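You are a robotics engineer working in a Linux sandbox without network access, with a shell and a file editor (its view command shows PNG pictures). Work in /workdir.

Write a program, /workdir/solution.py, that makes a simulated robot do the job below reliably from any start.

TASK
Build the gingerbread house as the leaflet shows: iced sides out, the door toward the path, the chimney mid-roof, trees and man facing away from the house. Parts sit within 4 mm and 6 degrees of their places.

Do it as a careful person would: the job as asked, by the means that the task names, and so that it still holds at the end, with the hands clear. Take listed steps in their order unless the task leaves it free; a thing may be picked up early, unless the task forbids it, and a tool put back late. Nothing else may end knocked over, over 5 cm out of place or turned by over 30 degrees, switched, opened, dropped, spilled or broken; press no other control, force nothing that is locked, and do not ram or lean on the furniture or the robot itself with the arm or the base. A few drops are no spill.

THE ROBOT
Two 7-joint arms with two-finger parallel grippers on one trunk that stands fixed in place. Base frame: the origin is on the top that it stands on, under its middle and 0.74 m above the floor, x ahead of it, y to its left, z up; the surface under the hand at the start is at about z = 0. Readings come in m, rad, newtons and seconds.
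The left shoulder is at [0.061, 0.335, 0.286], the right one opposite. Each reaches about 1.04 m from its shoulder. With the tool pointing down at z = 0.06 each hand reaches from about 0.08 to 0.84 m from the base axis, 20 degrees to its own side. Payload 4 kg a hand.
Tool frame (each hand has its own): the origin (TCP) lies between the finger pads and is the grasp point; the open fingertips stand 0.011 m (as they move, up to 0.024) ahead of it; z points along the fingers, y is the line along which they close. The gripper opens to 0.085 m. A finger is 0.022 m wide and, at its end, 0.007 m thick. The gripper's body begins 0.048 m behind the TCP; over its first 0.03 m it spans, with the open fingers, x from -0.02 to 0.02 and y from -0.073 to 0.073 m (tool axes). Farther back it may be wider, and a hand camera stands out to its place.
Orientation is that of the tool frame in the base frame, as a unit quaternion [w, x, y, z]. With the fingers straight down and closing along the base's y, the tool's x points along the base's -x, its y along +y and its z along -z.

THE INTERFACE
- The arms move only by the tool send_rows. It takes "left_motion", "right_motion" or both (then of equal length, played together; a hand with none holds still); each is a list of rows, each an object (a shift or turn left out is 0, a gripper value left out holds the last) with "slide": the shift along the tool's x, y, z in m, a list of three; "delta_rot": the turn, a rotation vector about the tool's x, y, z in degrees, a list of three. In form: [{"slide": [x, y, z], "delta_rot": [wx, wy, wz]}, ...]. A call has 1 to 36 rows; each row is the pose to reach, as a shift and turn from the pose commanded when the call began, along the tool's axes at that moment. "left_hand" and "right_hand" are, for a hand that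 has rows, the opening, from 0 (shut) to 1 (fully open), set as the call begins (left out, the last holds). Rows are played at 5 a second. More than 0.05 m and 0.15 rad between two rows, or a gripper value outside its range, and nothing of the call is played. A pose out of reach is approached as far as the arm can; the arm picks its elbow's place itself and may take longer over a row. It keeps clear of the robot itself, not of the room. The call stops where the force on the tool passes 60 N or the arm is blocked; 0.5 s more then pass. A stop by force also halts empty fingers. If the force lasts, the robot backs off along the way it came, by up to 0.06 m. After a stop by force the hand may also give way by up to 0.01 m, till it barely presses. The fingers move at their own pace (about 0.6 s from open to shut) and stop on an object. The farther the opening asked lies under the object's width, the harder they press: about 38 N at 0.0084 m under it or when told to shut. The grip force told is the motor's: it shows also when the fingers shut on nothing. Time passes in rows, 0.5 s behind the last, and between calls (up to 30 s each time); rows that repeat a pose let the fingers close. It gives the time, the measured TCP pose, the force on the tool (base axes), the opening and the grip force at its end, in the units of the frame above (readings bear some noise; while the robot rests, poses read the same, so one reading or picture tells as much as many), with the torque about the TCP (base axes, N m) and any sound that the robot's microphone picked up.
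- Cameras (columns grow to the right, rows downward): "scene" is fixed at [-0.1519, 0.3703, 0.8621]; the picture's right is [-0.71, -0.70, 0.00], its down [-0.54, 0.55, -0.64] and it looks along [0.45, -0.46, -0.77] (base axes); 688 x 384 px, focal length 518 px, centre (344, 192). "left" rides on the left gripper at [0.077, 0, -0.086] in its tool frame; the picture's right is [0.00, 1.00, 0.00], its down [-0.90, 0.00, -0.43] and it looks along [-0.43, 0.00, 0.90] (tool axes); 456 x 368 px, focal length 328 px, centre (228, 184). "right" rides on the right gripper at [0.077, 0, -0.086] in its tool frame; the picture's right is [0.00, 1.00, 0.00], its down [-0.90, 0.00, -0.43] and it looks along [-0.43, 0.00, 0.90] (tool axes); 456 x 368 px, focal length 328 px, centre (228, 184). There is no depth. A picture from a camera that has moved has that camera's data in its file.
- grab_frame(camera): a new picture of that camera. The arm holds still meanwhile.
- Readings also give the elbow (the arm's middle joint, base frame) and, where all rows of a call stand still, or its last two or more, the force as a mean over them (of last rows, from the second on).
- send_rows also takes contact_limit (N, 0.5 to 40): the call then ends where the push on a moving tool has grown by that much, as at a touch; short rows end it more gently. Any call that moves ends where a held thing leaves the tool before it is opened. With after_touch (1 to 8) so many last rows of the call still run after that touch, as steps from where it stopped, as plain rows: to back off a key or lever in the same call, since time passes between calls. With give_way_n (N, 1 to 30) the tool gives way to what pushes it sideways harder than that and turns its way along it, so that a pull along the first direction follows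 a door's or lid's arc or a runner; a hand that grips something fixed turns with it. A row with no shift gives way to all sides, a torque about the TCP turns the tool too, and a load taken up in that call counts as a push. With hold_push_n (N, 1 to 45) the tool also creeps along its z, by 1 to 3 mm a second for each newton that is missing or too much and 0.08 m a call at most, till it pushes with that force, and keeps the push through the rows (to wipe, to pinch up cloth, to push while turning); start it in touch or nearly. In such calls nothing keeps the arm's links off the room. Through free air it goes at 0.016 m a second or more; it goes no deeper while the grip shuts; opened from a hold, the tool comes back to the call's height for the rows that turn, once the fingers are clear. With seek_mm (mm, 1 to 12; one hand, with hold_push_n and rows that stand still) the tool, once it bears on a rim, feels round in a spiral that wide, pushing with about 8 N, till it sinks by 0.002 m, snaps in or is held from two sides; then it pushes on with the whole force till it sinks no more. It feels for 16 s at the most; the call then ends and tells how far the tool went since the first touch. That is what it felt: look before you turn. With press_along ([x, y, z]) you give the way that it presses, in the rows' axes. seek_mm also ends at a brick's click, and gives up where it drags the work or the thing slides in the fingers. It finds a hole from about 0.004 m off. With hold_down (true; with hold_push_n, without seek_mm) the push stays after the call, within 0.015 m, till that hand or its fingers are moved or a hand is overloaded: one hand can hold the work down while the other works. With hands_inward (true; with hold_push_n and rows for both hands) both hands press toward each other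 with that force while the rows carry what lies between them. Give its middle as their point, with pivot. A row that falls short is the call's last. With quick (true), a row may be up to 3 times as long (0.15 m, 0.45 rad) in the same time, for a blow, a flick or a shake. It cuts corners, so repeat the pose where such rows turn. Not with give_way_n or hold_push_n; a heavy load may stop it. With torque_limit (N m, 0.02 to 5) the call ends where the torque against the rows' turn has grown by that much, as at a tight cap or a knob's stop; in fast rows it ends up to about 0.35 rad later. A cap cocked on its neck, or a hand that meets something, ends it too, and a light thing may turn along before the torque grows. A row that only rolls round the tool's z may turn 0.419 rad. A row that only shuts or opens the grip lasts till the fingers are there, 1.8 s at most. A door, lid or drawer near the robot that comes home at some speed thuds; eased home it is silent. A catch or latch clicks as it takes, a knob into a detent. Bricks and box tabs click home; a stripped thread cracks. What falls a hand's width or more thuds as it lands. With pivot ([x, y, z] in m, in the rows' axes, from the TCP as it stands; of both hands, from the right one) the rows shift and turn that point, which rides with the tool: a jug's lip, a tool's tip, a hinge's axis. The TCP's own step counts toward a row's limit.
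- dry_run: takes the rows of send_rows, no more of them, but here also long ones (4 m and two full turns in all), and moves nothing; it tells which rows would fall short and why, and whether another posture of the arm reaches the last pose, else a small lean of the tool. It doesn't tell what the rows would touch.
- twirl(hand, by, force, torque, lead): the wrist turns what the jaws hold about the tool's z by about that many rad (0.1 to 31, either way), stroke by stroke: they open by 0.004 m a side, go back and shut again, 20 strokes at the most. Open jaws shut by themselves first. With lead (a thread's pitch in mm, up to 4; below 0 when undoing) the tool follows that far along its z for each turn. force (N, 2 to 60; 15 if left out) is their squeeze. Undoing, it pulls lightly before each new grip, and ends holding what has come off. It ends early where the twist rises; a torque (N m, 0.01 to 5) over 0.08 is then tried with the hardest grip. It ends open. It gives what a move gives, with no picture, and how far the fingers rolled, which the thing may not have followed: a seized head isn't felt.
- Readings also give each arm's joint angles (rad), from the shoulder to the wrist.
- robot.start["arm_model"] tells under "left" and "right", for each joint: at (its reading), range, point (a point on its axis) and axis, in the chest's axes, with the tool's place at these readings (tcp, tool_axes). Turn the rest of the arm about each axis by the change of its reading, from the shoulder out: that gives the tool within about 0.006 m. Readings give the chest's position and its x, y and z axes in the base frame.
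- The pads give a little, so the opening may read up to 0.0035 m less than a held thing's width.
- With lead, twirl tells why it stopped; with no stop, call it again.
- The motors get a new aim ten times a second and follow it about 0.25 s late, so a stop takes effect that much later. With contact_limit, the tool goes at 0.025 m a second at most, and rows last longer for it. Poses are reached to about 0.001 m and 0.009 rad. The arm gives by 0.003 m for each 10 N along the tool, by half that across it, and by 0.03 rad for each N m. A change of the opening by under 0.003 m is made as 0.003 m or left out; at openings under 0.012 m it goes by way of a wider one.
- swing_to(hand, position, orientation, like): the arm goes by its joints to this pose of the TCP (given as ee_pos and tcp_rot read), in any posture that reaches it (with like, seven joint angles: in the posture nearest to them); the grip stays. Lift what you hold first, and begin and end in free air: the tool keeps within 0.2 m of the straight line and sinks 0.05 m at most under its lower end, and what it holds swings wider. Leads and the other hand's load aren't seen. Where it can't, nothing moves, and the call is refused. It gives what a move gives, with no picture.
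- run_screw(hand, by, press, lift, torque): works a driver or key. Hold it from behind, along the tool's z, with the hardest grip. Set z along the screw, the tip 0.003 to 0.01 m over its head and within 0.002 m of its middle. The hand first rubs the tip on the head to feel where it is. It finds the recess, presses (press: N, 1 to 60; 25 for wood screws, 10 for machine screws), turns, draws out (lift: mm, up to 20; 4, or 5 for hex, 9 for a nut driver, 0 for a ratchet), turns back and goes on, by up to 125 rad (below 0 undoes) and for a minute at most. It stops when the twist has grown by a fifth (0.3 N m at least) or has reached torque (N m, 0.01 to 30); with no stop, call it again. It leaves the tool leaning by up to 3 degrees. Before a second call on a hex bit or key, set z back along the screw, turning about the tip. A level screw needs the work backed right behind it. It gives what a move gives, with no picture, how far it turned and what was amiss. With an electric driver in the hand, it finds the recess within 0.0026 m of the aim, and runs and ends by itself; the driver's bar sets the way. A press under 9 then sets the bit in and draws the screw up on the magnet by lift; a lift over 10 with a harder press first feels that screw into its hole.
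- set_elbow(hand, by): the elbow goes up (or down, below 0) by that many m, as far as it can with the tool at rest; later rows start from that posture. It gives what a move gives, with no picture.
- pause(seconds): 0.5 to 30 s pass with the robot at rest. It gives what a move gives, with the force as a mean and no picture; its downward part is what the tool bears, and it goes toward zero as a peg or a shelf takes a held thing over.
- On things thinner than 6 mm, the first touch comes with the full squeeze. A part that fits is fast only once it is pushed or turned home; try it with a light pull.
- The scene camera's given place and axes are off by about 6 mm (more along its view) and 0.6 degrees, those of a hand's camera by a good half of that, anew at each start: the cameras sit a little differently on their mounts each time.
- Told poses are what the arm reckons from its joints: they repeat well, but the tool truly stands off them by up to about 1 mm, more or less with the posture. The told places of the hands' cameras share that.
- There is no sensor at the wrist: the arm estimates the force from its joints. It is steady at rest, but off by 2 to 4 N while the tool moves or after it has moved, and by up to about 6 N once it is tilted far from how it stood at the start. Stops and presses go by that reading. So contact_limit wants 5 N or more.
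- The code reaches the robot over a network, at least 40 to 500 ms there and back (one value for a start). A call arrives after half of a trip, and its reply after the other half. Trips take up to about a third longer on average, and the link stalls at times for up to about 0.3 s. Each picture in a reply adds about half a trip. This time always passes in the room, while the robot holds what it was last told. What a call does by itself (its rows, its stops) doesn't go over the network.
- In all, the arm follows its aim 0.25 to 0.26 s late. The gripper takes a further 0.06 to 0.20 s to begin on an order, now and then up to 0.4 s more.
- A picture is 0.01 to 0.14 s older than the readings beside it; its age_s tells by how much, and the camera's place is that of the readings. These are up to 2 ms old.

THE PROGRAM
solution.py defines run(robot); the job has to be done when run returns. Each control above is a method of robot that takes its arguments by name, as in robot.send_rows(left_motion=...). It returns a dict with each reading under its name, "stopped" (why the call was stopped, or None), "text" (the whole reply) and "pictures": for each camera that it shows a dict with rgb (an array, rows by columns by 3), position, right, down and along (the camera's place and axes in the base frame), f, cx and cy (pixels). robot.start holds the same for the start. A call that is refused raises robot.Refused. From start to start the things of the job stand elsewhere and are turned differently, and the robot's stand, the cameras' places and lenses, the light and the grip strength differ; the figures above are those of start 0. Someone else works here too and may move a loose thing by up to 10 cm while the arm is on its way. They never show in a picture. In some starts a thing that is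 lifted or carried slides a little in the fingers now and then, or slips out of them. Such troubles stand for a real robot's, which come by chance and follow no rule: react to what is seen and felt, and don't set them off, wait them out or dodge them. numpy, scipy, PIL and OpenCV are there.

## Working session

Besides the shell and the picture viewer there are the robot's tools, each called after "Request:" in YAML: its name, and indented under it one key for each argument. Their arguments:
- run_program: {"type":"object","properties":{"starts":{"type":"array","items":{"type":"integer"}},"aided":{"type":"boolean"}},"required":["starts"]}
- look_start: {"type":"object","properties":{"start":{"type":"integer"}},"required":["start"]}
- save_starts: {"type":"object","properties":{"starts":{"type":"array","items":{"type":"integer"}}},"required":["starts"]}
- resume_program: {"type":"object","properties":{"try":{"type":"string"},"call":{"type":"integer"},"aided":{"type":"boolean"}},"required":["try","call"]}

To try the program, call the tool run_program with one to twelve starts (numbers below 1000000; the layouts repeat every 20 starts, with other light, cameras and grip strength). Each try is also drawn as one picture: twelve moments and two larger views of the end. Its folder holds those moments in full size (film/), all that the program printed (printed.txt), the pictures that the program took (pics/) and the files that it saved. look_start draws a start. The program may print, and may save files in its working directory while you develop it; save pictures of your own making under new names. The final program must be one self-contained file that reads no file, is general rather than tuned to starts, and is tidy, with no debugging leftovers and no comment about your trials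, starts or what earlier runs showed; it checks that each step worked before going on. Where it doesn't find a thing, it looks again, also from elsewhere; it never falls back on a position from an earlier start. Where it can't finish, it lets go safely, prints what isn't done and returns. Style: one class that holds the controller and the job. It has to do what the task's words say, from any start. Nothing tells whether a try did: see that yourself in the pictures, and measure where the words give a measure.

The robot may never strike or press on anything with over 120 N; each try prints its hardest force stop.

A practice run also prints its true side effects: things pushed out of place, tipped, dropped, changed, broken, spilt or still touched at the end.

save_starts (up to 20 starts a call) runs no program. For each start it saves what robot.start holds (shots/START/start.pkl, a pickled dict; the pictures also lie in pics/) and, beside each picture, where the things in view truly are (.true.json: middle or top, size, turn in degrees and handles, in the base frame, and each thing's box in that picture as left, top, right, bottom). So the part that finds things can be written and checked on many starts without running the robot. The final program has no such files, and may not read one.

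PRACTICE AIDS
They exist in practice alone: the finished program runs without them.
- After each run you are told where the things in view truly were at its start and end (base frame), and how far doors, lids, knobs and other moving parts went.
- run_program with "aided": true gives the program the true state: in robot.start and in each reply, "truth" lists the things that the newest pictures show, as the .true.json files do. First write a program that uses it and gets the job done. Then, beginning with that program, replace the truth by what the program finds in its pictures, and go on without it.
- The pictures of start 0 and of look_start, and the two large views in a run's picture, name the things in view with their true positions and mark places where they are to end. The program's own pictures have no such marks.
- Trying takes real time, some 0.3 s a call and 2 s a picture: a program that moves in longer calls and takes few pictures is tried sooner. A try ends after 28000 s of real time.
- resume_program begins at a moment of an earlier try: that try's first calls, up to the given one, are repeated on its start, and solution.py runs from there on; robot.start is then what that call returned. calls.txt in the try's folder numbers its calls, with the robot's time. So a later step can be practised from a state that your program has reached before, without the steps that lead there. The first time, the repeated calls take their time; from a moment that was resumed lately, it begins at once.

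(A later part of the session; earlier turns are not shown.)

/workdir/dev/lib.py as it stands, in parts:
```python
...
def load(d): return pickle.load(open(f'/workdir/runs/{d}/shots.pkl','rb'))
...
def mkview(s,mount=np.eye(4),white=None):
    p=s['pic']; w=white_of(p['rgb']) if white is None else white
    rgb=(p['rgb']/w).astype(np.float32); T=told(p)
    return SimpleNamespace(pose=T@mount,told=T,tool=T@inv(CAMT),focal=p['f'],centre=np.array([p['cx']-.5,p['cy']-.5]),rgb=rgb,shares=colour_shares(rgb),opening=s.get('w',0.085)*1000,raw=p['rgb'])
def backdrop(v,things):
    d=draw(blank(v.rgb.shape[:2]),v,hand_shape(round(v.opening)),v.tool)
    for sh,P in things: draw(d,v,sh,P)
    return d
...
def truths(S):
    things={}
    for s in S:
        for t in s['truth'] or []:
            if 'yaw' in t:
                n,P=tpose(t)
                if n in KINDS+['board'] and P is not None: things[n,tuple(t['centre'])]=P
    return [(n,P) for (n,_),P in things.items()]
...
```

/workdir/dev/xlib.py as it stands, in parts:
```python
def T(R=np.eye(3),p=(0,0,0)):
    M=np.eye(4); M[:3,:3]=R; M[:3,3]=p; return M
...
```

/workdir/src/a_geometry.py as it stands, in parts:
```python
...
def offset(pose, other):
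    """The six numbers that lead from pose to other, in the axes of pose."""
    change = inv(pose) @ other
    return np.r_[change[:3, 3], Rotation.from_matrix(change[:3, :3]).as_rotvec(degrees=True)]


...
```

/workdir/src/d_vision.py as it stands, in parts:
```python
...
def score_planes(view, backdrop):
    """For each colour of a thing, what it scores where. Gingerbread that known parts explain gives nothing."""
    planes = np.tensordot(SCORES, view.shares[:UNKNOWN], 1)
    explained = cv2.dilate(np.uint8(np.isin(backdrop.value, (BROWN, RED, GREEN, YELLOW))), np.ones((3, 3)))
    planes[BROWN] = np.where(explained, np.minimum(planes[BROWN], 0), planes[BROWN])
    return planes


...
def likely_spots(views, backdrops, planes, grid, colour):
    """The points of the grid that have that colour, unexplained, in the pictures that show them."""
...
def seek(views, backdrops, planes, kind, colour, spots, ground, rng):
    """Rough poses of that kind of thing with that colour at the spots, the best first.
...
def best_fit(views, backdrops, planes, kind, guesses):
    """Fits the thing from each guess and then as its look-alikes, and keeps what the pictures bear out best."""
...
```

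```bash
cd /workdir && cat src/e_arms.py dev/lib.py dev/ba.py
```

```text
# ---------------------------------------------------------------- arms and grasps

CAMERA = frame(np.array([[0, -0.9028, -0.4301], [1, 0, 0], [0, -0.4301, 0.9028]]), (76.8, 0, -86.1))


def true_rotation(columns):
    return Rotation.from_matrix(np.transpose(columns)).as_matrix()


def arm_of(start, name):
    model = start["arm_model"][name]
    chest = frame(true_rotation(start["chest axes"]), 1000 * np.array(start["chest position"]))
    axes = np.array(model["axis"]) @ chest[:3, :3].T
    return SimpleNamespace(at=np.array(model["at"]), limits=np.array(model["range"]), side=1 if name == "left" else -1,
                           points=moved(chest, 1000 * np.array(model["point"])), axes=axes / norm(axes, axis=1)[:, None],
                           tool=chest @ frame(true_rotation(model["tool_axes"]), 1000 * np.array(model["tcp"])))


def forward(arm, joints):
    """For rows of joint angles: the tool's poses, and each joint's point and axis."""
    poses, points, axes = np.tile(np.eye(4), (len(joints), 1, 1)), [], []
    for point, axis, angles in zip(arm.points, arm.axes, (joints - arm.at).T):
        points.append(poses[:, :3, :3] @ point + poses[:, :3, 3])
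        axes.append(poses[:, :3, :3] @ axis)
        step = np.tile(np.eye(4), (len(joints), 1, 1))
        step[:, :3, :3] = Rotation.from_rotvec(np.outer(angles, axis)).as_matrix()
        step[:, :3, 3] = point - step[:, :3, :3] @ point
        poses = poses @ step
    return poses @ arm.tool, np.stack(points, axis=1), np.stack(axes, axis=1)


def posture(arm, pose):
    """The strain of the easiest joint angles for that pose of the tool (infinite if out of reach), and those angles."""
    wrist = pose[:3, 3] - 310 * pose[:3, 2] - arm.points[1]
    joints = np.array([(-arm.side * np.arctan2(wrist[1], wrist[0]), 0.5, swivel, 1.7, 0, 1, 0)
                       for swivel in np.linspace(-1.05, 1.05, 7)])
    tools, _, axes = forward(arm, joints)
    joints[:, 6] = np.arctan2((np.cross(tools[:, :3, 0], pose[:3, 0]) * axes[:, 6]).sum(axis=1), tools[:, :3, 0] @ pose[:3, 0])
    free = [0, 1, 3, 4, 5, 6]
    for _ in range(30):
        tools, points, axes = forward(arm, joints)
        twist = Rotation.from_matrix(pose[:3, :3] @ tools[:, :3, :3].transpose(0, 2, 1)).as_rotvec()
        error = np.c_[pose[:3, 3] - tools[:, :3, 3], 300 * twist]
        if np.abs(error).max() < 0.2:
            break
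        slopes = np.concatenate([np.cross(axes, tools[:, None, :3, 3] - points), 300 * axes], axis=2)[:, free]
        step = (slopes @ np.linalg.solve(slopes.transpose(0, 2, 1) @ slopes + 100 * np.eye(6), error[..., None]))[..., 0]
        joints[:, free] += step * np.minimum(1, 0.5 / (np.abs(step).max(axis=1, keepdims=True) + 1e-9))
    joints = (joints + np.pi) % (2 * np.pi) - np.pi
    spare = np.minimum(joints - arm.limits[:, 0], arm.limits[:, 1] - joints)
    strain = 0.3 * joints[:, 2] ** 2 + 0.1 * joints[:, 4] ** 2 + 20 * ((0.35 - spare).clip(0) ** 2).sum(axis=1)
    strain[(spare.min(axis=1) < 0.05) | (np.abs(error).max(axis=1) > 1)] = np.inf
    return strain.min(), joints[strain.argmin()]


def hand_gap(pose, opening, cloud):
    """How far the hand at that pose keeps from the points, up to 25 mm."""
    boxes, points = gripper_blocks(opening), moved(inv(pose), cloud)
    points = points[(points[:, 2] < 50) & (np.abs(points[:, 0] - 20) < 105) & (np.abs(points[:, 1]) < 100)]
    outside = np.maximum(boxes[:, None, 0::2] - points, points - boxes[:, None, 1::2]).clip(0)
    return np.sqrt((outside ** 2).sum(axis=2).min(initial=25 ** 2))


@lru_cache
def grasps_of(kind):
    """The ways to hold that kind of part, the surest first. A grasp's pose is the tool's in the part's frame."""
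    shape, grasps = shape_of(kind), []
    x, y, z = np.eye(3)

    def add(tip, way, closing, width, cost, hold):
        for side in (closing, -closing):
            pose = frame(np.c_[np.cross(side, way), side, way], tip - fingertip(width) * way)
            grasps.append(SimpleNamespace(pose=pose, width=width, opening=min(width + 14, 85), cost=cost,
                                          face=hold == "face", knob=hold == "knob", edge=hold == "edge"))

    def pinch(closing, width, angles, sides, depths, cost, hold):
        """Grasps across the closing axis that come in from the top, turned by each angle about that axis."""
        faces = shape.skin[np.abs(shape.skin_normals @ closing) > 0.99]
        for angle, side, depth in product(angles, sides, depths):
            way = turn(*angle * closing)[:3, :3] @ -z
            along, across = faces @ way, (faces - shape.middle * z) @ np.cross(closing, way) - side
            lane = np.abs(across) < 11
            if lane.sum() < 40:
                continue
            reach = along[lane].min() + depth
            covered = (lane & (along < reach) & (along > reach - 22)).sum() * 1.5 ** 2 / 2
            tip = way * reach + np.cross(closing, way) * (side + (shape.middle * z) @ np.cross(closing, way))
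            if covered > 9 * min(depth, 22) and not (kind == "roof" and norm(tip - (0, 0, 34)) < 22):
                add(tip, way, closing, width, cost + abs(angle) / 40 + abs(side) / 25 + (depths[0] - depth) / 25, hold)

    angles = sorted({*range(-150, 181, 30), -45, -15, 15, 45})
    if kind == "chimney":
        pinch(y, 23.8, angles, [0], (23, 16), 0, "body")
        pinch(x, 29.4, angles, [0], (23, 16), 0.5, "body")
        return sorted(grasps, key=lambda grasp: grasp.cost)
    if kind == "roof":
        for angle in range(0, 180, 30):
            add(np.array([0, -4.5, 34]), y, turn(y=angle)[:3, :3] @ z, 18.6, np.sin(np.radians(angle)), "knob")
    pinch(y, 5.8, angles, [0] if kind in ("tree", "man") else (0, -15, 15, -30, 30), (40, 28, 16),
          4 if kind == "roof" else 0, "face")
    rims = {"wall": [((at, 0, 31.2), z, 62.4) for at in (0, -21, 21)], "roof": [((at, 0, 36), z, 71.4) for at in (0, -21, 21)],
            "tree": [((0, 0, 12), x, 39.4)], "man": [((0, 0, 6), x, 28), ((0, 0, 36.6), x, 38.8)]}
    for middle, closing, width in rims.get(kind, [((at, 0, 33.8), z, 67.6) for at in (-49, 49)]):
        for way, (depth, cost) in product((y, -y), ((7, 4), (1.5, 4.5))):
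            add(middle + depth * way, way, closing, width, cost + abs(middle[0]) / 50, "edge")
    return sorted(grasps, key=lambda grasp: grasp.cost)

import glob,pickle,time,sys
exec(''.join(open(f).read() for f in sorted(glob.glob('/workdir/src/*.py'))))
from dev.mont import mont
CAMT=frame(np.array([[0,1,0],[-0.9028,0,-0.4301],[-0.4301,0,0.9028]]).T,(76.8,0,-86.1))
PAL=np.array([(30,80,150),(240,240,240),(30,30,220),(40,170,40),(30,210,230),(190,150,240),(110,170,200),(110,90,60),(0,0,0),(128,0,128)],np.uint8)
def load(d): return pickle.load(open(f'/workdir/runs/{d}/shots.pkl','rb'))
def told(pic): return frame(Rotation.from_matrix(np.c_[pic['right'],pic['down'],pic['along']]).as_matrix(),np.array(pic['position'])*1000)
def tpose(t):
    n=t['name'].replace('gingerbread ',''); c=np.array(t['centre'])*1000; R=turn(z=t['yaw'])
    if n=='cake board': return 'cake',shift(c[0],c[1],22)@R
    if n=='parts board': return 'board',shift(c[0],c[1],12)@R@turn(z=90)
    if t.get('tilt',1) : return n,None
    if n=='roof': return n,shift(c[0],c[1],t['foot_top_z'][0]*1000+3)@R@shift(0,-36,0)@turn(x=-90)
    return n,shift(c[0],c[1],t['foot_top_z'][0]*1000)@R
KINDS=['wall','door gable','window gable','roof','chimney','tree','man','cake']
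RUNS=['010_start%d'%i for i in (22,24,25,26,27,28,29,30)]+['009_start1','009_start3','006_start0']
def save(ims,cols=4,sc=1,lab=None): cv2.imwrite('/workdir/view/a.png',mont(ims,cols,sc,lab))
def mkview(s,mount=np.eye(4),white=None):
    p=s['pic']; w=white_of(p['rgb']) if white is None else white
    rgb=(p['rgb']/w).astype(np.float32); T=told(p)
    return SimpleNamespace(pose=T@mount,told=T,tool=T@inv(CAMT),focal=p['f'],centre=np.array([p['cx']-.5,p['cy']-.5]),rgb=rgb,shares=colour_shares(rgb),opening=s.get('w',0.085)*1000,raw=p['rgb'])
def backdrop(v,things):
    d=draw(blank(v.rgb.shape[:2]),v,hand_shape(round(v.opening)),v.tool)
    for sh,P in things: draw(d,v,sh,P)
    return d
def overlay(v,bd,shape,pose,sc=2,im=None):
    if im is None: im=cv2.resize((255*(v.raw[...,::-1]/255)**.8).astype(np.uint8),None,fx=sc,fy=sc,interpolation=cv2.INTER_CUBIC)
    m=match_edges(v,bd,shape,pose,2)
    if m is None: return im
    r,_=edge_misses(v,m,pose); px=project(v,moved(inv(v.pose)@pose,m.points))
    for p,g,e,a in zip(px,m.good,r,m.alike):
        cv2.circle(im,tuple(np.rint(((p+.5)*sc-.5)*8).astype(int)),6,((255,255,0) if a else (0,255,0)) if g>0 and abs(e)<1.5 else ((255,0,255) if a else (0,0,255)),-1,shift=3)
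    return im
def truths(S):
    things={}
    for s in S:
        for t in s['truth'] or []:
            if 'yaw' in t:
                n,P=tpose(t)
                if n in KINDS+['board'] and P is not None: things[n,tuple(t['centre'])]=P
    return [(n,P) for (n,_),P in things.items()]
np.set_printoptions(precision=2,suppress=True,linewidth=200)

def mkground(B,C):
    def ground(p):
        b=np.abs(moved(inv(B),p)); c=np.abs(moved(inv(C),p))
        return np.where((c[...,0]<99)&(c[...,1]<99),22,np.where((b[...,0]<149)&(b[...,1]<329),12,0))
    return ground
from dev.lib import *
def refine(build,par,obs,sig,iters=4,prior=2.0,reach=3,fixed=()):
    """obs: list of [view,backdrop,pose]; each pose free with sig"""
    keys=[k for k in par if k not in fixed]; x0=np.array([par[k] for k in keys],float); x=x0+1e-3
    mk=lambda x: make_shape(build({**par,**dict(zip(keys,x))}))
    for it in range(iters):
        sh=mk(x); D=[]
        for i in range(len(x)):
            for e in (0.02,-0.02,0.004,-0.004):
                y=x.copy(); y[i]+=e; s2=mk(y)
                if s2.edge_points.shape==sh.edge_points.shape and np.abs(s2.edge_points-sh.edge_points).max()<0.2: break
            else: print('bad',keys[i]); s2=sh
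            D.append((s2.edge_points-sh.edge_points)/e)
        D=np.array(D); tree=cKDTree(sh.edge_points); H=np.eye(len(x))/prior**2; g=-(x-x0)/prior**2; sup=[]; rs=[]
        for o in obs:
            v,b,P=o; f=fit([v],[b],sh,P,sig,(reach+1,reach)); m=match_edges(v,b,sh,f.pose,reach)
            if m is None: continue
            sup.append(f.support); r,J=edge_misses(v,m,f.pose); idx=tree.query(m.points)[1]
            Js=np.einsum('nj,knj->nk',J[:,:3],D[:,idx]); w=m.good*m.weight*np.where(m.alike,.4,1)/(1+(r/1.5)**2)**2/2.25; Jp=J[:,:6]
            A=(Jp.T*w)@Jp+np.diag(np.array(sig,float)**-2); Bm=(Jp.T*w)@Js; gp=(Jp.T*w)@r-offset(P,f.pose)/np.array(sig)**2
            H+=(Js.T*w)@Js-Bm.T@np.linalg.solve(A,Bm); g+=(Js.T*w)@r-Bm.T@np.linalg.solve(A,gp); rs.append(r[m.good&~m.alike])
        x=x+np.linalg.solve(H,g); print(it,np.mean(sup).round(3),np.median(np.abs(np.concatenate(rs))).round(3))
    sd=np.sqrt(np.diag(inv(H))); print({k:(round(float(a),2),round(float(b),2)) for k,a,b in zip(keys,x,sd)})
    return {**par,**dict(zip(keys,x))}
def calibrated(r):
    S=load(r); C=dict(truths(S[:10]))['cake']; M={}; W={}; CK={}
    for cam in('left','right'):
        ss=S[2:5] if cam=='left' else S[7:10]; V=[mkview(s) for s in ss]
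        f=fit(V,[backdrop(v,[]) for v in V],shape_of('cake'),C,(5,5,.3,.05,.05,3),(12,8,5,3,2),(4,4,4,.5,.5,.5)); M[cam]=f.mount; CK[cam]=f.pose
    return S,M,CK
def observations(kinds,maxd=330,runs=RUNS[1:],limit=80):
    OB=[]
    for r in runs:
        S,M,CK=calibrated(r); got=0
        for i,s in list(enumerate(S))[::-1]:
            if (i<10 or s['tag'].startswith('hover')) and got<limit/len(runs):
                TT=truths([s]); v=None
                for j,(n,P) in enumerate(TT):
                    if n not in kinds or P[2,3]>16: continue
                    v=v or mkview(s,M[s['cam']])
                    if r.startswith('006') and i>=10: v.opening=40
                    c=moved(inv(v.pose)@P,shape_of(n).middle)
                    if c[2]>maxd or not in_picture(v,project(v,c),20): continue
                    b=backdrop(v,[(shape_of(m),Q) for k,(m,Q) in enumerate(TT) if k!=j])
                    OB.append([v,b,P]); got+=1
    return OB
```

```bash
cd /workdir && cat solution.py | head -220; cat dev/t11.py dev/t13.py
```

```text
import numpy as np, pickle, time
from scipy.spatial.transform import Rotation as Rot
def unit(v):
    v=np.asarray(v,float); return v/np.linalg.norm(v)
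def Rz(d): return Rot.from_euler('z',d,degrees=True).as_matrix()
def Ry(d): return Rot.from_euler('y',d,degrees=True).as_matrix()
def Rx(d): return Rot.from_euler('x',d,degrees=True).as_matrix()
DOWN=np.diag([-1.,1,-1])
CAMP=np.array([0.077,0,-0.086])
CAMR=np.array([[0,1,0],[-0.9026,0,-0.4305],[-0.4305,0,0.9026]]).T
class B:
    def __init__(s,robot):
        s.r=robot; s.last=robot.start; s.n=0; s.shots=[]
    def pose(s,h):
        q=s.last[h+'_tcp_rot']
        return np.array(s.last[h+'_ee_pos']),Rot.from_quat([q[1],q[2],q[3],q[0]]).as_matrix()
    def rows(s,h,p,R,step=0.04,ang=0.13):
        p0,R0=s.pose(h)
        d=R0.T@(np.asarray(p)-p0); w=Rot.from_matrix(R0.T@R).as_rotvec()
        n=int(max(1,np.ceil(np.linalg.norm(d)/step),np.ceil(np.linalg.norm(w)/ang)))
        return [{'slide':list(map(float,d*(i+1)/n)),'delta_rot':list(map(float,np.degrees(w)*(i+1)/n))} for i in range(n)]
    def go(s,h,p,R,grip=None,step=0.04,**k):
        while True:
            rows=s.rows(h,p,R,step)
            a={h+'_motion':rows[:36]}
            if grip is not None: a[h+'_hand']=grip
            s.last=s.r.send_rows(**a,**k)
            if len(rows)<=36 or s.last['stopped']: break
        p1,R1=s.pose(h)
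        print('go',h,np.round(p,4),'err',np.round((p1-p)*1000,1),round(np.degrees(Rot.from_matrix(R1.T@R).magnitude()),2),s.last['stopped'],'F',s.last[h+'_wrist_force'],'w',s.last[h+'_gripper_width'],'q',s.last[h+'_joint angles'],list(s.last.get('pictures',{})))
        return s.last
    def shot(s,h,tag=''):
        r=s.r.grab_frame(camera=h)
        pic=r['pictures'][h]
        s.shots.append(dict(tag=tag,cam=h,pic=pic,pose=s.pose(h) if h!='scene' else None,truth=r.get('truth')))
        return r
    def look(s,h,target,dist,R,tag=''):
        along=R@CAMR[:,2]
        cam=np.asarray(target)-dist*along
        s.go(h,cam-R@CAMP,R)
        return s.shot(h,tag)
    def save(s):
        pickle.dump(s.shots,open('shots.pkl','wb'))
def rotv(w):
    a=np.sqrt(w@w)
    K=np.array([[0,-w[2],w[1]],[w[2],0,-w[0]],[-w[1],w[0],0]])
    if a<1e-9: return np.eye(3)+K
    return np.eye(3)+np.sin(a)/a*K+(1-np.cos(a))/a**2*K@K
class Arm:
    def __init__(s,start,h):
        m=start['arm_model'][h]; C=np.array(start['chest axes']).T; o=np.array(start['chest position'])
        s.at=np.array(m['at']); s.lim=np.array(m['range'])
        s.pt=np.array(m['point'])@C.T+o; s.ax=np.array(m['axis'])@C.T; s.ax/=np.linalg.norm(s.ax,axis=1)[:,None]
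        s.tcp=C@m['tcp']+o; s.R=C@Rot.from_matrix(np.array(m['tool_axes']).T).as_matrix(); s.sg=1 if h=='left' else -1
    def fk(s,q):
        R=np.eye(3); t=np.zeros(3); P=[];A=[]
        for i in range(7):
            P.append(R@s.pt[i]+t); A.append(R@s.ax[i])
            M=rotv(s.ax[i]*(q[i]-s.at[i])); t=t+R@(s.pt[i]-M@s.pt[i]); R=R@M
        return R@s.tcp+t,R@s.R,np.array(P),np.array(A)
    def solve(s,p,R,q,free):
        q=np.array(q,float)
        for it in range(60):
            p1,R1,P,A=s.fk(q)
            e=np.r_[p-p1,0.3*Rot.from_matrix(R@R1.T).as_rotvec()]
            if e@e<1e-8: return q
            J=np.vstack([np.cross(A,p1-P).T,0.3*A.T])[:,free]
            d=J.T@np.linalg.solve(J@J.T+1e-4*np.eye(6),e)
            q[free]+=d*min(1,0.5/abs(d).max())
        return None
    def ik(s,p,R):
        w=p-0.31*R[:,2]-s.pt[1]; az=np.arctan2(w[1],w[0]); best=None
        for q3 in (0,-0.35,0.35,-0.7,0.7,-1.05,1.05):
            q=np.array([-s.sg*az,0.5,q3,1.7,0,1.0,0])
            p1,R1,P,A=s.fk(q)
            q[6]=np.arctan2(np.cross(R1[:,0],R[:,0])@A[6],R1[:,0]@R[:,0])
            q=s.solve(p,R,q,[0,1,3,4,5,6])
            if q is None: continue
            q=(q+np.pi)%(2*np.pi)-np.pi
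            m=np.minimum(q-s.lim[:,0],s.lim[:,1]-q)
            c=0.3*q3**2+0.1*q[4]**2+20*(np.maximum(0.35-m,0)**2).sum()+(100 if m.min()<0.03 else 0)
            if best is None or c<best[0]: best=(c,q)
        return best
def quat(R):
    q=Rot.from_matrix(R).as_quat(); return [float(q[3]),float(q[0]),float(q[1]),float(q[2])]
def T(R=np.eye(3),p=(0,0,0)):
    M=np.eye(4); M[:3,:3]=R; M[:3,3]=p; return M
def up(M,dz): return T(p=(0,0,dz))@M
inv=np.linalg.inv
class X(B):
    def __init__(s,robot):
        B.__init__(s,robot); s.A={h:Arm(robot.start,h) for h in('left','right')}; s.cmd={h:T(*s.pose(h)[::-1]) for h in s.A}
    def now(s,h): return T(*s.pose(h)[::-1])
    def play(s,h,poses,**k):
        while poses:
            I=inv(s.cmd[h]); rows=[]
            for M in poses[:36]:
                D=I@M; w=Rot.from_matrix(D[:3,:3]).as_rotvec(degrees=True)
                if np.linalg.norm(w)>170: break
                rows.append({'slide':D[:3,3].tolist(),'delta_rot':w.tolist()})
            s.last=s.r.send_rows(**{h+'_motion':rows},**k)
            s.cmd[h]=poses[len(rows)-1]; poses=poses[len(rows):]
            e=(s.now(h)-s.cmd[h])[:3,3]*1000
            if s.last['stopped'] or np.linalg.norm(e)>3:
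                print('  STOP',s.last['t'],s.last['stopped'],e.round(1),s.last[h+'_wrist_force'],s.last[h+'_joint angles'],s.last[h+'_gripper_width']); s.cmd[h]=s.now(h); return False
            extra=[l for l in s.last['text'].split('\n') if not l.startswith(('left','right','chest','t:'))]
            if extra: print('  EXTRA',extra)
        return True
    def line(s,h,M,step=0.015,**k):
        M0=s.cmd[h]; w=Rot.from_matrix(M0[:3,:3].T@M[:3,:3]).as_rotvec(); d=M[:3,3]-M0[:3,3]
        n=int(max(1,np.ceil(np.linalg.norm(d)/step),np.ceil(np.linalg.norm(w)/0.1)))
        return s.play(h,[T(M0[:3,:3]@rotv(w*t),M0[:3,3]+d*t) for t in np.arange(1,n+1)/n],**k)
    def cross(s,h,M):
        a=s.A[h]; q0=np.array(s.last[h+'_joint angles']); q1=a.ik(M[:3,3],M[:3,:3])[1]; M0=s.cmd[h]
        F=lambda t:T(*a.fk(q0+t*(q1-q0))[1::-1])
        ts=np.linspace(0,1,21); P=[F(t) for t in ts]
        L=max(max(np.linalg.norm(x[:3,3]-y[:3,3])/0.035,Rot.from_matrix(x[:3,:3].T@y[:3,:3]).magnitude()/0.125) for x,y in zip(P,P[1:]))*20
        n=int(L)+2; out=[]; E0=inv(P[0])@M0
        for t in np.arange(1,n+1)/n:
            Q=F(t)@T(rotv(Rot.from_matrix(E0[:3,:3]).as_rotvec()*(1-t)),E0[:3,3]*(1-t)); Q[2,3]=M0[2,3]+t*(M[2,3]-M0[2,3]); out.append(Q)
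        out[-1]=M
        ok=s.play(h,out); print('  cross',h,q1.round(2),s.last[h+'_joint angles']); return ok
    def swing(s,h,M):
        q=s.A[h].ik(M[:3,3],M[:3,:3])[1]
        s.last=s.r.swing_to(hand=h,position=M[:3,3].tolist(),orientation=quat(M[:3,:3]),like=q.tolist()); s.cmd[h]=M
    def grip(s,h,w): s.play(h,[s.cmd[h]],**{h+'_hand':w/0.085})
    def snap(s,h,tag):
        r=s.shot(h,tag); s.shots[-1].update(w=s.last[h+'_gripper_width'],t=s.last['t']); return r['truth']
PARK={'left':T(Rz(130)@DOWN,(0.27,0.5,0.3)),'right':T(Rz(-130)@DOWN,(0.27,-0.5,0.3))}
def run(robot):
    b=X(robot)
    try: job(b)
    finally: b.save()
def job(b):
    import sys; sys.stdout=open('log.txt','w',buffering=1)
    def aim(tgt,along,dist,upv):
        a=unit(along); r=unit(np.cross(a,upv)); C=np.array([r,np.cross(a,r),a]).T; R=C@CAMR.T
        R=Rot.from_matrix(R).as_matrix()
        return T(R,np.array(tgt)-dist*a-R@CAMP)
    def camera(h,tgt,dist,yaw,tilt):
        R=Rz(yaw)@Ry(tilt)@DOWN; return T(R,np.array(tgt)-dist*R@CAMR[:,2]-R@CAMP)
    b.swing('right',PARK['right'])
    h='left'
    b.swing(h,camera(h,(0.34,0.2,0.02),0.36,90,0)); tr=b.snap(h,'s')
    b.swing(h,camera(h,(0.32,-0.2,0.02),0.36,90,0)); tr2=b.snap(h,'s')
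    def get(n,tr=tr): return sorted([t for t in tr if n in t['name']],key=lambda t:t['centre'][0])
    P=[('tree',max(get('tree',tr2),key=lambda t:t['centre'][1]),0.09),('man',get('man',tr2)[0],0.088),('chimney',get('chimney',tr2)[0],0.068),('wall',get('wall')[1],0.088),('door',get('door')[0],0.122),('window',get('window')[0],0.122)]
    for n,t,z in P:
        c=np.array(t['centre']); R=Rz(t['yaw']+180+(90 if n=='chimney' else 0))@DOWN
        if n=='chimney' and b.A[h].ik(c+[0,0,0.04],R)[0]>2: R=Rz(180)@R
        M=T(R,[c[0],c[1],z]); b.swing(h,up(M,0.14)); b.grip(h,0); b.grip(h,0.05 if n=='chimney' else 0.026); b.line(h,M)
        b.play(h,[M]*3,**{h+'_hand':(27 if n=='chimney' else 4.5)/85}); b.line(h,up(M,0.14))
        Q=T(Rz(90 if n=='chimney' else 180)@DOWN,(0.4,0.12,0.32)); b.cross(h,Q)
        hh=z-0.012
        b.swing('right',aim(Q[:3,3]-[0,0,hh*0.62],(0,1,-0.001),0.19 if hh>0.1 or n=='wall' else 0.165,(0,0,-1))); b.snap('right',n); b.shots[-1]['other']=b.now('left')
        b.swing('right',PARK['right'])
        b.cross(h,up(M,0.14)); b.line(h,up(M,0.02)); b.line(h,M,0.004,contact_limit=6); b.grip(h,0.05 if n=='chimney' else 0.02); b.line(h,up(M,0.14))
from dev.ba import *
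rng=np.random.default_rng(0)
for r in eval(sys.argv[1]):
    S,M,CK=calibrated(r); T=truths(S[:10]); Bd=dict(T)['board']; C=CK['left']
    V=[mkview(S[i],M[S[i]['cam']]) for i in (0,1,2,5,6,7)]; t=time.time()
    B=[backdrop(v,[(shape_of('board'),Bd),(shape_of('cake'),C)]) for v in V]
    grid=np.mgrid[80:520:5,-450:450:5,3:110:6].reshape(3,-1).T.astype(float)
    for kind in ['roof','roof','door gable','window gable','wall','wall','chimney','tree','tree','man','man']:
        PL=[score_planes(v,b) for v,b in zip(V,B)]; grid=solid_spots(V,B,PL,grid)
        if not len(grid): print('empty'); break
        G=seek(V,B,PL,kind,grid,mkground(Bd,C),rng); f=best_fit(V,B,PL,kind,G[:3])
        e=min([(norm(offset(P,f.pose)[:3]),n,offset(P,f.pose)) for n,P in T],key=lambda x:x[0])
        print(r[4:],kind,len(grid),len(G),'sup %.2f share %.2f shown %d'%(f.support,f.share,f.shown),e[1],e[2].round(1),'%.1fs'%(time.time()-t))
        for v,b in zip(V,B): draw(b,v,shape_of(kind),f.pose)
from dev.ba import *
out=[]
for r,i in (('010_start26',12),('010_start25',20),('010_start24',16),('010_start24',28)):
    S,M,CK=calibrated(r); s=S[i]
    kind=s['tag'][5:]; v=mkview(s,M[s['cam']]); hh={'wall':63,'tree':62,'man':61,'chimney':44}.get(kind,96)
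    gs=[shift(0,-28,34)@turn(x=-90)@turn(z=a) for a in (0,90,180,270)] if kind=='roof' else [shift(z=hh)@turn(z=a)@DOWN for a in (0,180)]
    hv=[x for x in S[:i] if x['tag']=='hover '+kind][-1]; ht=told(hv['pic'])@inv(CAMT)
    c=[(norm(offset(P@g,ht)[3:])+norm(offset(P@g,ht)[:2]),k) for n,P in truths([hv]) if n==kind for k,g in enumerate(gs)]
    g=gs[min(c)[1]]; E=v.tool@inv(g); mid=shape_of(kind).middle*(1,kind=='roof',1)
    ts=[t for t in s['truth'] if t['name'].endswith(kind)]; t0=min(ts,key=lambda t:norm(np.array(t['centre'])*1000-moved(E,mid)))
    others=[(shape_of(n),P) for n,P in truths([dict(truth=[t for t in s['truth'] if t is not t0])])]
    b=backdrop(v,others); sh=make_shape(placed(inv(g),shape_of(kind).faces)); print(r,i,[(t['name'],t['centre'],t['yaw'],t['tilt']) for t in s['truth'] if 'ginger' in t['name']])
    for z in (-7,0,7,14):
        f=fit([v],[b],sh,v.tool@shift(z=z),(2,.5,6,.7,2,.7)); print(z,offset(v.tool,f.pose),f.support.round(2),f.length.round())
    im=overlay(v,b,shape_of(kind),E,3); d=cv2.resize(PAL[draw(copied(b),v,shape_of(kind),E).value],None,fx=3,fy=3,interpolation=0)
    out+=[im[100:1100,570:800],d[100:1100,570:800]]
save(out,8)
```

View /workdir/start0/pics/000_scene.png

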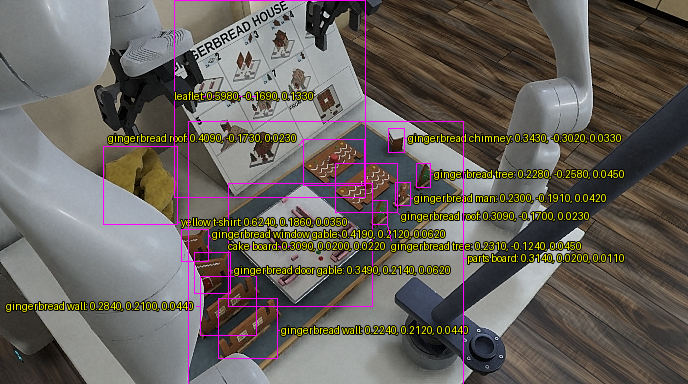

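```bash
cd /workdir && cat dev/ex8.py; ls runs | tr '\n' ' '; cat runs/010_start24/log.txt | head -60
```

```text
    import sys; sys.stdout=open('log.txt','w',buffering=1)
    b.swing('right',PARK['right'])
    def camera(h,tgt,dist,yaw,tilt):
        R=Rz(yaw)@Ry(tilt)@DOWN; return T(R,np.array(tgt)-dist*R@CAMR[:,2]-R@CAMP)
    seen={}
    def note(tr):
        for t in tr:
            seen[t['name'].replace('gingerbread ',''),tuple(t['centre'])]=t
    for h,sg in(('left',1),('right',-1)):
        b.swing(h,camera(h,(0.32,sg*0.22,0.02),0.36,sg*25,0)); note(b.snap(h,'survey'))
        b.swing(h,camera(h,(0.32,sg*0.2,0.02),0.36,sg*90,0)); note(b.snap(h,'survey'))
        b.swing(h,camera(h,(0.32,sg*0.02,0.02),0.3,sg*90,10)); note(b.snap(h,'survey'))
        b.swing(h,camera(h,(0.32,sg*0.02,0.02),0.24,sg*180,10)); note(b.snap(h,'survey'))
        b.swing(h,camera(h,(0.32,sg*0.02,0.02),0.24,sg*0,10)); note(b.snap(h,'survey'))
        b.swing(h,PARK[h])
    def get(n): return sorted([t for (k,_),t in seen.items() if k==n],key=lambda t:t['centre'][0])
    def posof(n,t):
        c=np.array(t['centre']); R=Rz(t['yaw'])
        if n=='roof': return T(R@Rx(-90),[*(c+R@[0,-0.036,0])[:2],0.015])
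        return T(R,[c[0],c[1],0.012])
    cb=get('cake board')[0]; C=T(Rz(cb['yaw']),[*cb['centre'][:2],0.022])
    W=get('wall'); RF=get('roof'); TR=get('tree')
    def roof(sg): return T(Rz(90*sg),(0,0.031,0.1))@T(Rx(-52))@T(p=(0,-0.003,-0.0715))
    steps=[('wall',W[1],T(Rz(90),(0.038,0.031,0))),('wall',W[0],T(Rz(-90),(-0.038,0.031,0))),
      ('door gable',get('door gable')[0],T(p=(0,-0.009,0))),('window gable',get('window gable')[0],T(Rz(180),(0,0.071,0))),
      ('roof',RF[0],roof(1)),('roof',RF[1],roof(-1)),('chimney',get('chimney')[0],T(p=(0,0.031,0.096))),
      ('tree',TR[0],T(p=(-0.072,-0.0512,0))),('tree',TR[1],T(p=(0.072,-0.0518,0))),('man',get('man')[0],T(p=(0.03,-0.0815,0)))]
    active=None
    for n,t,G in steps:
        if t['tilt']:
            if active: b.swing(active,PARK[active])
            active='right'
            for yaw in (-60,-120,-180): b.swing('right',camera('right',t['centre'],0.22,yaw,10)); b.snap('right','lying')
            b.swing(active,PARK[active])
            continue
        P=posof(n,t); G=C@G
        if n=='roof': gs=[T(Rx(-90)@Rz(a),(0,-0.028,0.034)) for a in (0,90,180,270)]
        else:
            hh={'wall':0.063,'tree':0.062,'man':0.061,'chimney':0.044}.get(n,0.096)
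            gs=[T(Rz(a)@DOWN,(0,0,hh)) for a in(0,180)]
        best=None
        for h in b.A:
            for g in gs:
                r=[b.A[h].ik(M[:3,3],M[:3,:3]) for M in (P@g,G@g,up(G@g,0.08),up(P@g,0.08))]
                if any(x is None for x in r): continue
                c=sum(x[0] for x in r)+0.1*np.abs(r[0][1]-r[1][1]).sum()+(5 if (P@g@[0.1,0,0,1])[0]>0.49 else 0)+(0.2 if (P[1,3]>0)!=(h=='left') else 0)+(2 if n=='roof' and (G@g)[2,0]<-0.1 else 0)
                if best is None or c<best[0]: best=(c,h,g)
        c,h,g=best; print(n,t['centre'],h,round(c,2),b.last['t'])
        if active and active!=h: b.swing(active,PARK[active])
        active=h
        th={'roof':0.019,'chimney':0.024}.get(n,0.006)
        H=0.125 if n in('wall','door gable','window gable') else 0.15
        Hs=max((P@g)[2,3]+H-0.012,(G@g)[2,3]+0.06)
        at=lambda M,z:up(M,z-M[2,3])
        b.swing(h,at(P@g,Hs)); b.line(h,up(P@g,0.07),**{h+'_hand':(th+0.022)/0.085})
        tr=b.snap(h,'hover '+n)
        k=min([x for x in tr if x['name']==t['name']] or [t],key=lambda x:np.linalg.norm(np.subtract(x['centre'],t['centre'])))
        if k['centre']!=t['centre']: print('  MOVED',t['centre'],k['centre'],k['yaw']); P=posof(n,k); b.line(h,up(P@g,0.07))
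        b.line(h,P@g,0.01,contact_limit=8); b.play(h,[b.cmd[h]]*3,**{h+'_hand':{'roof':15.5,'chimney':21}.get(n,4.5)/85}); print('  w',b.last[h+'_gripper_width'],b.last[h+'_gripper_force'],b.last[h+'_wrist_force'])
        def held(tag):
            tr=b.snap(h,tag+' '+n); e=b.now(h)@inv(g); hh={'wall':0.0315,'tree':0.033,'man':0.030,'chimney':0.021}.get(n,0.05)
            for x in tr:
                if x['name']=='cake board' and np.linalg.norm(np.subtract(x['centre'],cb['centre']))>0.0015: print('  CAKE',x['centre'],x['yaw'],cb['centre'])
            c=(e@([0,0,hh,1] if n!='roof' else [0,-0.008,0.036,1]))[:3]
            k=min([x for x in tr if x['name']==t['name']] or [t],key=lambda x:np.linalg.norm(x['centre']-c))
            print('  ',tag,b.last['t'],((k['centre']-c)*1000).round(1),k['yaw'],k['tilt'],k['foot_top_z'],'w',b.last[h+'_gripper_width'],b.last[h+'_wrist_force'])
        b.line(h,up(P@g,0.02),0.006); b.line(h,at(P@g,Hs)); held('lifted')
        b.cross(h,at(G@g,Hs))
        e={'wall':0.016,'roof':0.02,'chimney':0.02,'tree':0.016,'man':0.016}.get(n,0.07)
        b.line(h,up(G@g,e)); held('over')
        b.line(h,up(G@g,-0.001),0.003,contact_limit=6); print('  seat',((b.now(h)-G@g)[:3,3]*1000).round(1),b.last[h+'_wrist_force'])
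        b.grip(h,th+0.012); b.line(h,b.cmd[h]@T(p=(0,0,-0.05)),0.01); held('released'); b.line(h,at(b.cmd[h],Hs))
    b.swing(active,PARK[active])
    h='left'
    for yaw in (20,160): b.swing(h,camera(h,(0.33,0.02,0.08),0.3,yaw,-10)); b.snap(h,'end')
002_start14 003_start0 004_start0 005_start0 006_start0 007_start0 007_start3 007_start9 008_start14 008_start17 008_start3 008_start9 009_start1 009_start3 010_start22 010_start24 010_start25 010_start26 010_start27 010_start28 010_start29 010_start30 011_start24 011_start25 011_start26 011_start30 012_start24 012_start25 012_start26 012_start30 013_start24 013_start25 013_start26 014_start0 015_start0 wall [0.29, 0.211, 0.044] right 0.55 71.7
  w 0.0056 8.1 [1.5, 1.8, -0.2]
   lifted 88.7 [-0.2 -0.6 -5.4] -89.0 0 [0.12, 0.183] w 0.0056 [4.0, 1.2, -1.6]
  cross right [ 0.81  0.41  0.    1.75 -0.    0.98  2.34] [0.51, 0.452, -0.433, 1.735, 0.216, 1.004, 2.136]
   over 94.8 [ 1.1 -0.8 -5.5] 1.0 0 [0.032, 0.095] w 0.0056 [2.0, 0.9, -0.7]
  STOP 97.3 stopped in row 6 (right hand): the force on the tool changed by as much as was asked; the commanded pose now lies on the row's line, as far along as the tool got [-0.3 -0.3  6.5] [2.5, 1.0, -1.4] [0.572, 0.606, -0.353, 1.859, 0.298, 0.731, 2.065] 0.0056
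  seat [-0.3 -0.3  5.5] [2.5, 1.0, -1.4]
   released 100.6 [  0.9  -0.7 -55.4] 1.0 0 [0.022, 0.085] w 0.0179 [1.1, 2.2, -0.3]
wall [0.23, 0.21, 0.044] right 0.42 102.5
  w 0.0056 6.5 [3.1, -0.4, -0.7]
   lifted 119.5 [-0.2 -0.1 -0.8] -89.0 0 [0.125, 0.188] w 0.0056 [1.5, 0.4, -1.5]
  cross right [ 0.92  0.53  0.    1.55 -0.    1.07 -0.91] [1.183, 0.543, 0.405, 1.56, -0.23, 1.087, -0.707]
   over 125.4 [-0.5 -0.3 -4.1] -179.0 0 [0.033, 0.096] w 0.0056 [2.6, 0.1, 0.7]
  STOP 127.9 stopped in row 6 (right hand): the force on the tool changed by as much as was asked; the commanded pose now lies on the row's line, as far along as the tool got [0.2 0.2 5.4] [1.5, 0.3, 1.1] [1.159, 0.684, 0.368, 1.677, -0.307, 0.84, -0.642] 0.0056
  seat [0.2 0.2 4.4] [1.5, 0.3, 1.1]
   released 131.2 [ -0.5   0.8 -53.9] -179.0 0 [0.022, 0.085] w 0.0179 [2.5, -0.5, -0.4]
door gable [0.355, 0.217, 0.062] left 0.18 133.2
  w 0.0044 33.8 [-0.1, 0.3, 0.3]
   lifted 156.0 [-0.4 -0.7  0.1] -89.0 0 [0.125, 0.225] w 0.0044 [-0.1, -0.4, -0.7]
  cross left [ 0.88  0.31  0.    1.79 -0.    1.05  0.67] [0.749, 0.318, -0.178, 1.777, 0.065, 1.058, 0.606]
   over 160.2 [-1.  0. -0.] -89.0 0 [0.092, 0.192] w 0.0044 [-0.4, -1.1, -0.2]
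  seat [-0.5  0.6  0.1] [0.2, -0.1, 3.4]
   released 169.7 [ -0.6   0.9 -49. ] -89.0 0 [0.022, 0.122] w 0.0179 [-0.2, 0.5, -0.4]
window gable [0.425, 0.218, 0.062] left 0.36 171.7
  w 0.0056 6.2 [-0.1, 0.3, 0.6]
   lifted 190.8 [ -0.7  -0.1 -20.3] -89.0 0 [0.105, 0.205] w 0.0056 [-0.4, 0.0, 0.0]
  cross left [ 0.74  0.42  0.    1.61 -0.    1.11  0.81] [0.281, 0.518, -0.707, 1.595, 0.356, 1.159, 0.487]
   over 199.5 [ -1.2   0.1 -25.6] 91.0 0 [0.065, 0.166] w 0.0056 [-0.3, -0.5, -0.1]
  STOP 204.2 stopped in row 18 (left hand): the force on the tool changed by as much as was asked; the commanded pose now lies on the row's line, as far along as the tool got [ 0.3 -0.1 26.9] [0.2, 0.8, 1.6] [0.312, 0.621, -0.661, 1.714, 0.447, 0.962, 0.407] 0.0056
  seat [ 0.3 -0.1 25.9] [0.2, 0.8, 1.6]
   released 207.3 [ -0.8  -0.2 -76.3] 91.0 0 [0.022, 0.122] w 0.0179 [0.0, -0.6, 0.4]
roof [0.329, -0.169, 0.023] left 0.77 209.0
  w 0.0175 10.9 [-0.6, -0.1, 1.2]
   lifted 223.9 [-0.7  0.5 -0.6] -89.0 0 [0.152, 0.175] w 0.0175 [0.1, 0.7, 0.4]
  cross left [ 1.22  0.92  0.35  1.06  0.1   1.75 -0.95] [1.292, 0.939, 0.513, 1.061, 0.0, 1.751, -0.874]
   over 229.7 [-0.5  0.5  0.6] 1.0 38 [0.098, 0.16] w 0.0175 [-1.2, -0.7, 0.6]
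  seat [-0.6  0.3 -0.9] [-0.6, -1.2, 1.7]
   released 235.4 [ -0.7  30.3 -40.4] 0.0 40 [0.075, 0.138] w 0.0308 [-2.3, -0.5, 0.4]
roof [0.429, -0.167, 0.023] left 1.67 236.9
  w 0.0175 10.4 [-0.7, 0.2, 0.4]
   lifted 254.0 [-0.7 -0.3 -0.4] -89.0 0 [0.152, 0.174] w 0.0175 [-0.7, -0.1, -0.2]
  cross left [-0.05  0.32 -0.35  2.25 -1.    0.64 -2.59] [0.71, 0.321, 0.597, 2.272, -1.183, 0.922, -2.395]
   over 266.2 [ 0.3 -4.6 -5.5] 152.0 30 [0.085, 0.16] w 0.0168 [1.0, 1.0, -0.4]
  STOP 268.3 stopped in row 5 (left hand): the force on the tool changed by as much as was asked; the commanded pose now lies on the row's line, as far along as the tool got [ 0.3  0.4 14. ] [1.4, 0.6, -0.7] [0.675, 0.464, 0.581, 2.325, -1.365, 0.925, -2.155] 0.0172
  seat [ 0.3  0.4 13. ] [1.4, 0.6, -0.7]
   released 271.2 [-27.1  26.1 -98.8] 87.0 50 [0.012, 0.115] w 0.0304 [0.2, 0.6, 0.6]
```

```bash
cd /workdir && cat > dev/t14.py <<'E'
from dev.lib import *
rng=np.random.default_rng(0)
for r in eval(sys.argv[1]):
    S=load(r); T=truths(S[:10]); Bd=dict(T)['board']; C=dict(T)['cake']
    V=[mkview(S[i]) for i in (0,1,2,5,6,7)]; t=time.time()
    B=[backdrop(v,[]) for v in V]; PL=[score_planes(v,b) for v,b in zip(V,B)]
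    for kind,colour,z,top,P in (('cake',WHITE,22,12,C),('cake',PINK,26,12,C),('board',SLATE,12,0,Bd)):
        t=time.time()
        grid=np.mgrid[80:560:5,-450:450:5,z:z+1].reshape(3,-1).T.astype(float)
        spots=likely_spots(V,B,PL,grid,colour)
        if not len(spots): print(r,kind,colour,'none'); continue
        G=seek(V,B,PL,kind,colour,spots,lambda p:top+0*p[...,0],rng); f=best_fit(V,B,PL,kind,G[:3])
        print(r[4:],kind,colour,len(spots),len(G),'sup %.2f share %.2f len %d'%(f.support,f.share,f.length),offset(P,G[0]).round(1),offset(P,f.pose).round(1),'%.1fs'%(time.time()-t))
E
python -m dev.t14 'RUNS'
```

```text
start22 cake 1 5961 4 sup 0.45 share 0.64 len 2287 [-4.5 -1.7  0.   0.   0.  -0.5] [ 2.3 -1.1  1.1  0.1  0.  -0.8] 3.2s
start22 cake 5 485 1 sup 0.43 share 0.66 len 2275 [-4.5 -1.6  0.   0.   0.  -0.5] [-0.2 -2.1 -0.9  0.1  0.1 -0.1] 2.6s
start22 board 7 3784 4 sup 0.02 share -0.19 len 1898 [-156.5   51.9   -0.     0.     0.   137.5] [-163.5   66.1   -0.2    0.     0.   148.5] 2.4s
start24 cake 1 5928 3 sup 0.50 share 0.65 len 2233 [-1.1  1.4  0.   0.   0.  -1.4] [-0.7  3.1 -2.3  0.1  0.2 -0.5] 3.3s
start24 cake 5 448 1 sup 0.49 share 0.66 len 2234 [-1.   0.9  0.   0.   0.  -1.9] [-0.7  3.  -2.4  0.1  0.2 -0.5] 2.7s
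start24 board 7 3808 4 sup 0.40 share 0.06 len 3011 [-2.4 -6.6 -0.   0.   0.  -3.9] [ 0.8 -1.8 -1.6  0.4 -0.1 -1.3] 2.5s
start25 cake 1 6153 2 sup 0.78 share 0.74 len 2351 [ 1.9  3.2  0.   0.   0.  -1.1] [ 2.4  3.4  8.2  0.  -0.1 -0.2] 3.1s
start25 cake 5 461 1 sup 0.78 share 0.74 len 2352 [ 2.2  3.1  0.   0.   0.  -1.2] [ 2.4  3.4  8.2  0.  -0.1 -0.2] 2.8s
start25 board 7 3886 4 sup 0.63 share 0.08 len 3037 [ 5.7 -8.  -0.   0.   0.  -0.1] [ 2.8 -1.2  6.7 -0.2 -0.3 -0.2] 2.5s
start26 cake 1 5950 3 sup 0.64 share 0.68 len 2281 [-0.4 -0.7  0.   0.   0.  -1. ] [-0.7 -1.3 -2.2 -0.1  0.  -0.2] 3.3s
start26 cake 5 410 1 sup 0.64 share 0.68 len 2281 [-0.3 -0.7  0.   0.   0.  -1. ] [-0.7 -1.3 -2.2 -0.1  0.  -0.2] 2.8s
start26 board 7 3917 4 sup 0.55 share 0.07 len 3079 [ -4.2 -20.1  -0.    0.    0.    1.2] [-1.3  0.  -1.4  0.   0.3 -0.3] 2.5s
start27 cake 1 5856 4 sup 0.59 share 0.72 len 2100 [-1.4 -0.9  0.   0.   0.  -1.2] [ 0.6 -1.1 -3.3  0.1  0.1 -0.8] 3.2s
start27 cake 5 492 1 sup 0.59 share 0.72 len 2099 [-1.2 -0.9  0.   0.   0.  -0.5] [ 0.6 -1.1 -3.3  0.1  0.1 -0.8] 2.7s
start27 board 7 3910 4 sup 0.41 share 0.12 len 3120 [   0.2   13.1   -0.    -0.    -0.  -179.6] [  -1.1   -2.3   -0.9    0.1    0.2 -179.9] 2.4s
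start28 cake 1 6010 4 sup 0.84 share 0.79 len 2156 [ 0.9  2.   0.   0.   0.  -0.6] [ 1.7  0.7 -1.8  0.  -0.1  0. ] 3.5s
start28 cake 5 532 1 sup 0.84 share 0.79 len 2156 [ 0.9  2.1  0.   0.   0.  -0.6] [ 1.7  0.7 -1.8  0.  -0.1  0. ] 2.7s
start28 board 7 3805 4 sup 0.53 share 0.08 len 2990 [20.9  0.8 -0.   0.   0.   5.3] [ 2.1 -1.8 -1.9 -0.1  0.1  0.5] 2.3s
start29 cake 1 6200 4 sup 0.86 share 0.77 len 2273 [-0.2  2.1  0.   0.   0.  -1.5] [-0.5  1.9  3.8 -0.  -0.1 -0.4] 3.2s
start29 cake 5 526 1 sup 0.86 share 0.77 len 2273 [-0.1  2.1  0.   0.   0.  -1.5] [-0.5  1.9  3.8 -0.  -0.1 -0.4] 2.7s
start29 board 7 3928 4 sup 0.75 share 0.09 len 3017 [  0.6   0.3  -0.    0.    0.  180. ] [ 1.7 -0.3  3.  -0.2 -0.2 -0.5] 2.4s
start30 cake 1 5973 4 sup 0.37 share 0.57 len 2294 [ 0.8  1.4  0.   0.   0.  -2. ] [-0.5  2.3 -0.5 -0.   0.  -0.8] 3.3s
start30 cake 5 353 1 sup 0.36 share 0.56 len 2282 [ 0.   2.8  0.   0.   0.  -1.7] [-1.5  2.5 -2.2 -0.   0.  -0.5] 2.9s
start30 board 7 3857 4 sup 0.41 share 0.04 len 3021 [-0.6 -9.2 -0.   0.   0.  -0.1] [-0.1 -1.2  1.4 -0.7  0.4 -1. ] 2.6s
start1 cake 1 6061 2 sup 0.59 share 0.68 len 2128 [-4.3  1.7  0.   0.   0.  -1.7] [-0.5  1.5  0.9 -0.  -0.  -0.4] 3.2s
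start1 cake 5 457 1 sup 0.59 share 0.68 len 2128 [-4.8  0.4  0.   0.   0.  -2.9] [-0.5  1.5  0.9 -0.  -0.  -0.4] 2.7s
start1 board 7 3777 4 sup 0.56 share 0.04 len 2995 [ -21.8   -0.6   -0.    -0.    -0.  -174.4] [ 0.3 -0.8  3.2 -0.6 -0.1 -0.9] 2.5s
start3 cake 1 6065 4 sup 0.51 share 0.73 len 2170 [-2.9  2.   0.   0.   0.  -0.8] [-0.3  1.7  4.2  0.3  0.1 -0.1] 3.4s
start3 cake 5 533 1 sup 0.52 share 0.73 len 2172 [-2.9  2.2  0.   0.   0.  -0.6] [-0.3  1.7  4.2  0.3  0.1 -0.1] 2.7s
start3 board 7 3757 4 sup 0.48 share 0.08 len 3034 [-4.4 -4.5  0.   0.   0.   1.6] [ 1.1  0.6  2.8  0.7 -0.4 -0. ] 2.6s
start0 cake 1 6079 3 sup 0.58 share 0.69 len 2217 [ 0.4  3.1  0.   0.   0.  -1. ] [ 1.7  1.7  3.1 -0.  -0.1 -0.5] 3.5s
start0 cake 5 542 1 sup 0.58 share 0.69 len 2218 [ 0.4  3.2  0.   0.   0.  -1.1] [ 1.7  1.7  3.1 -0.  -0.1 -0.5] 2.8s
start0 board 7 3831 4 sup 0.03 share -0.06 len 1283 [169.6 -30.1  -0.    0.    0.  -31.8] [-168.6 -174.5    0.4   -0.    -0.    61.7] 2.4s
```

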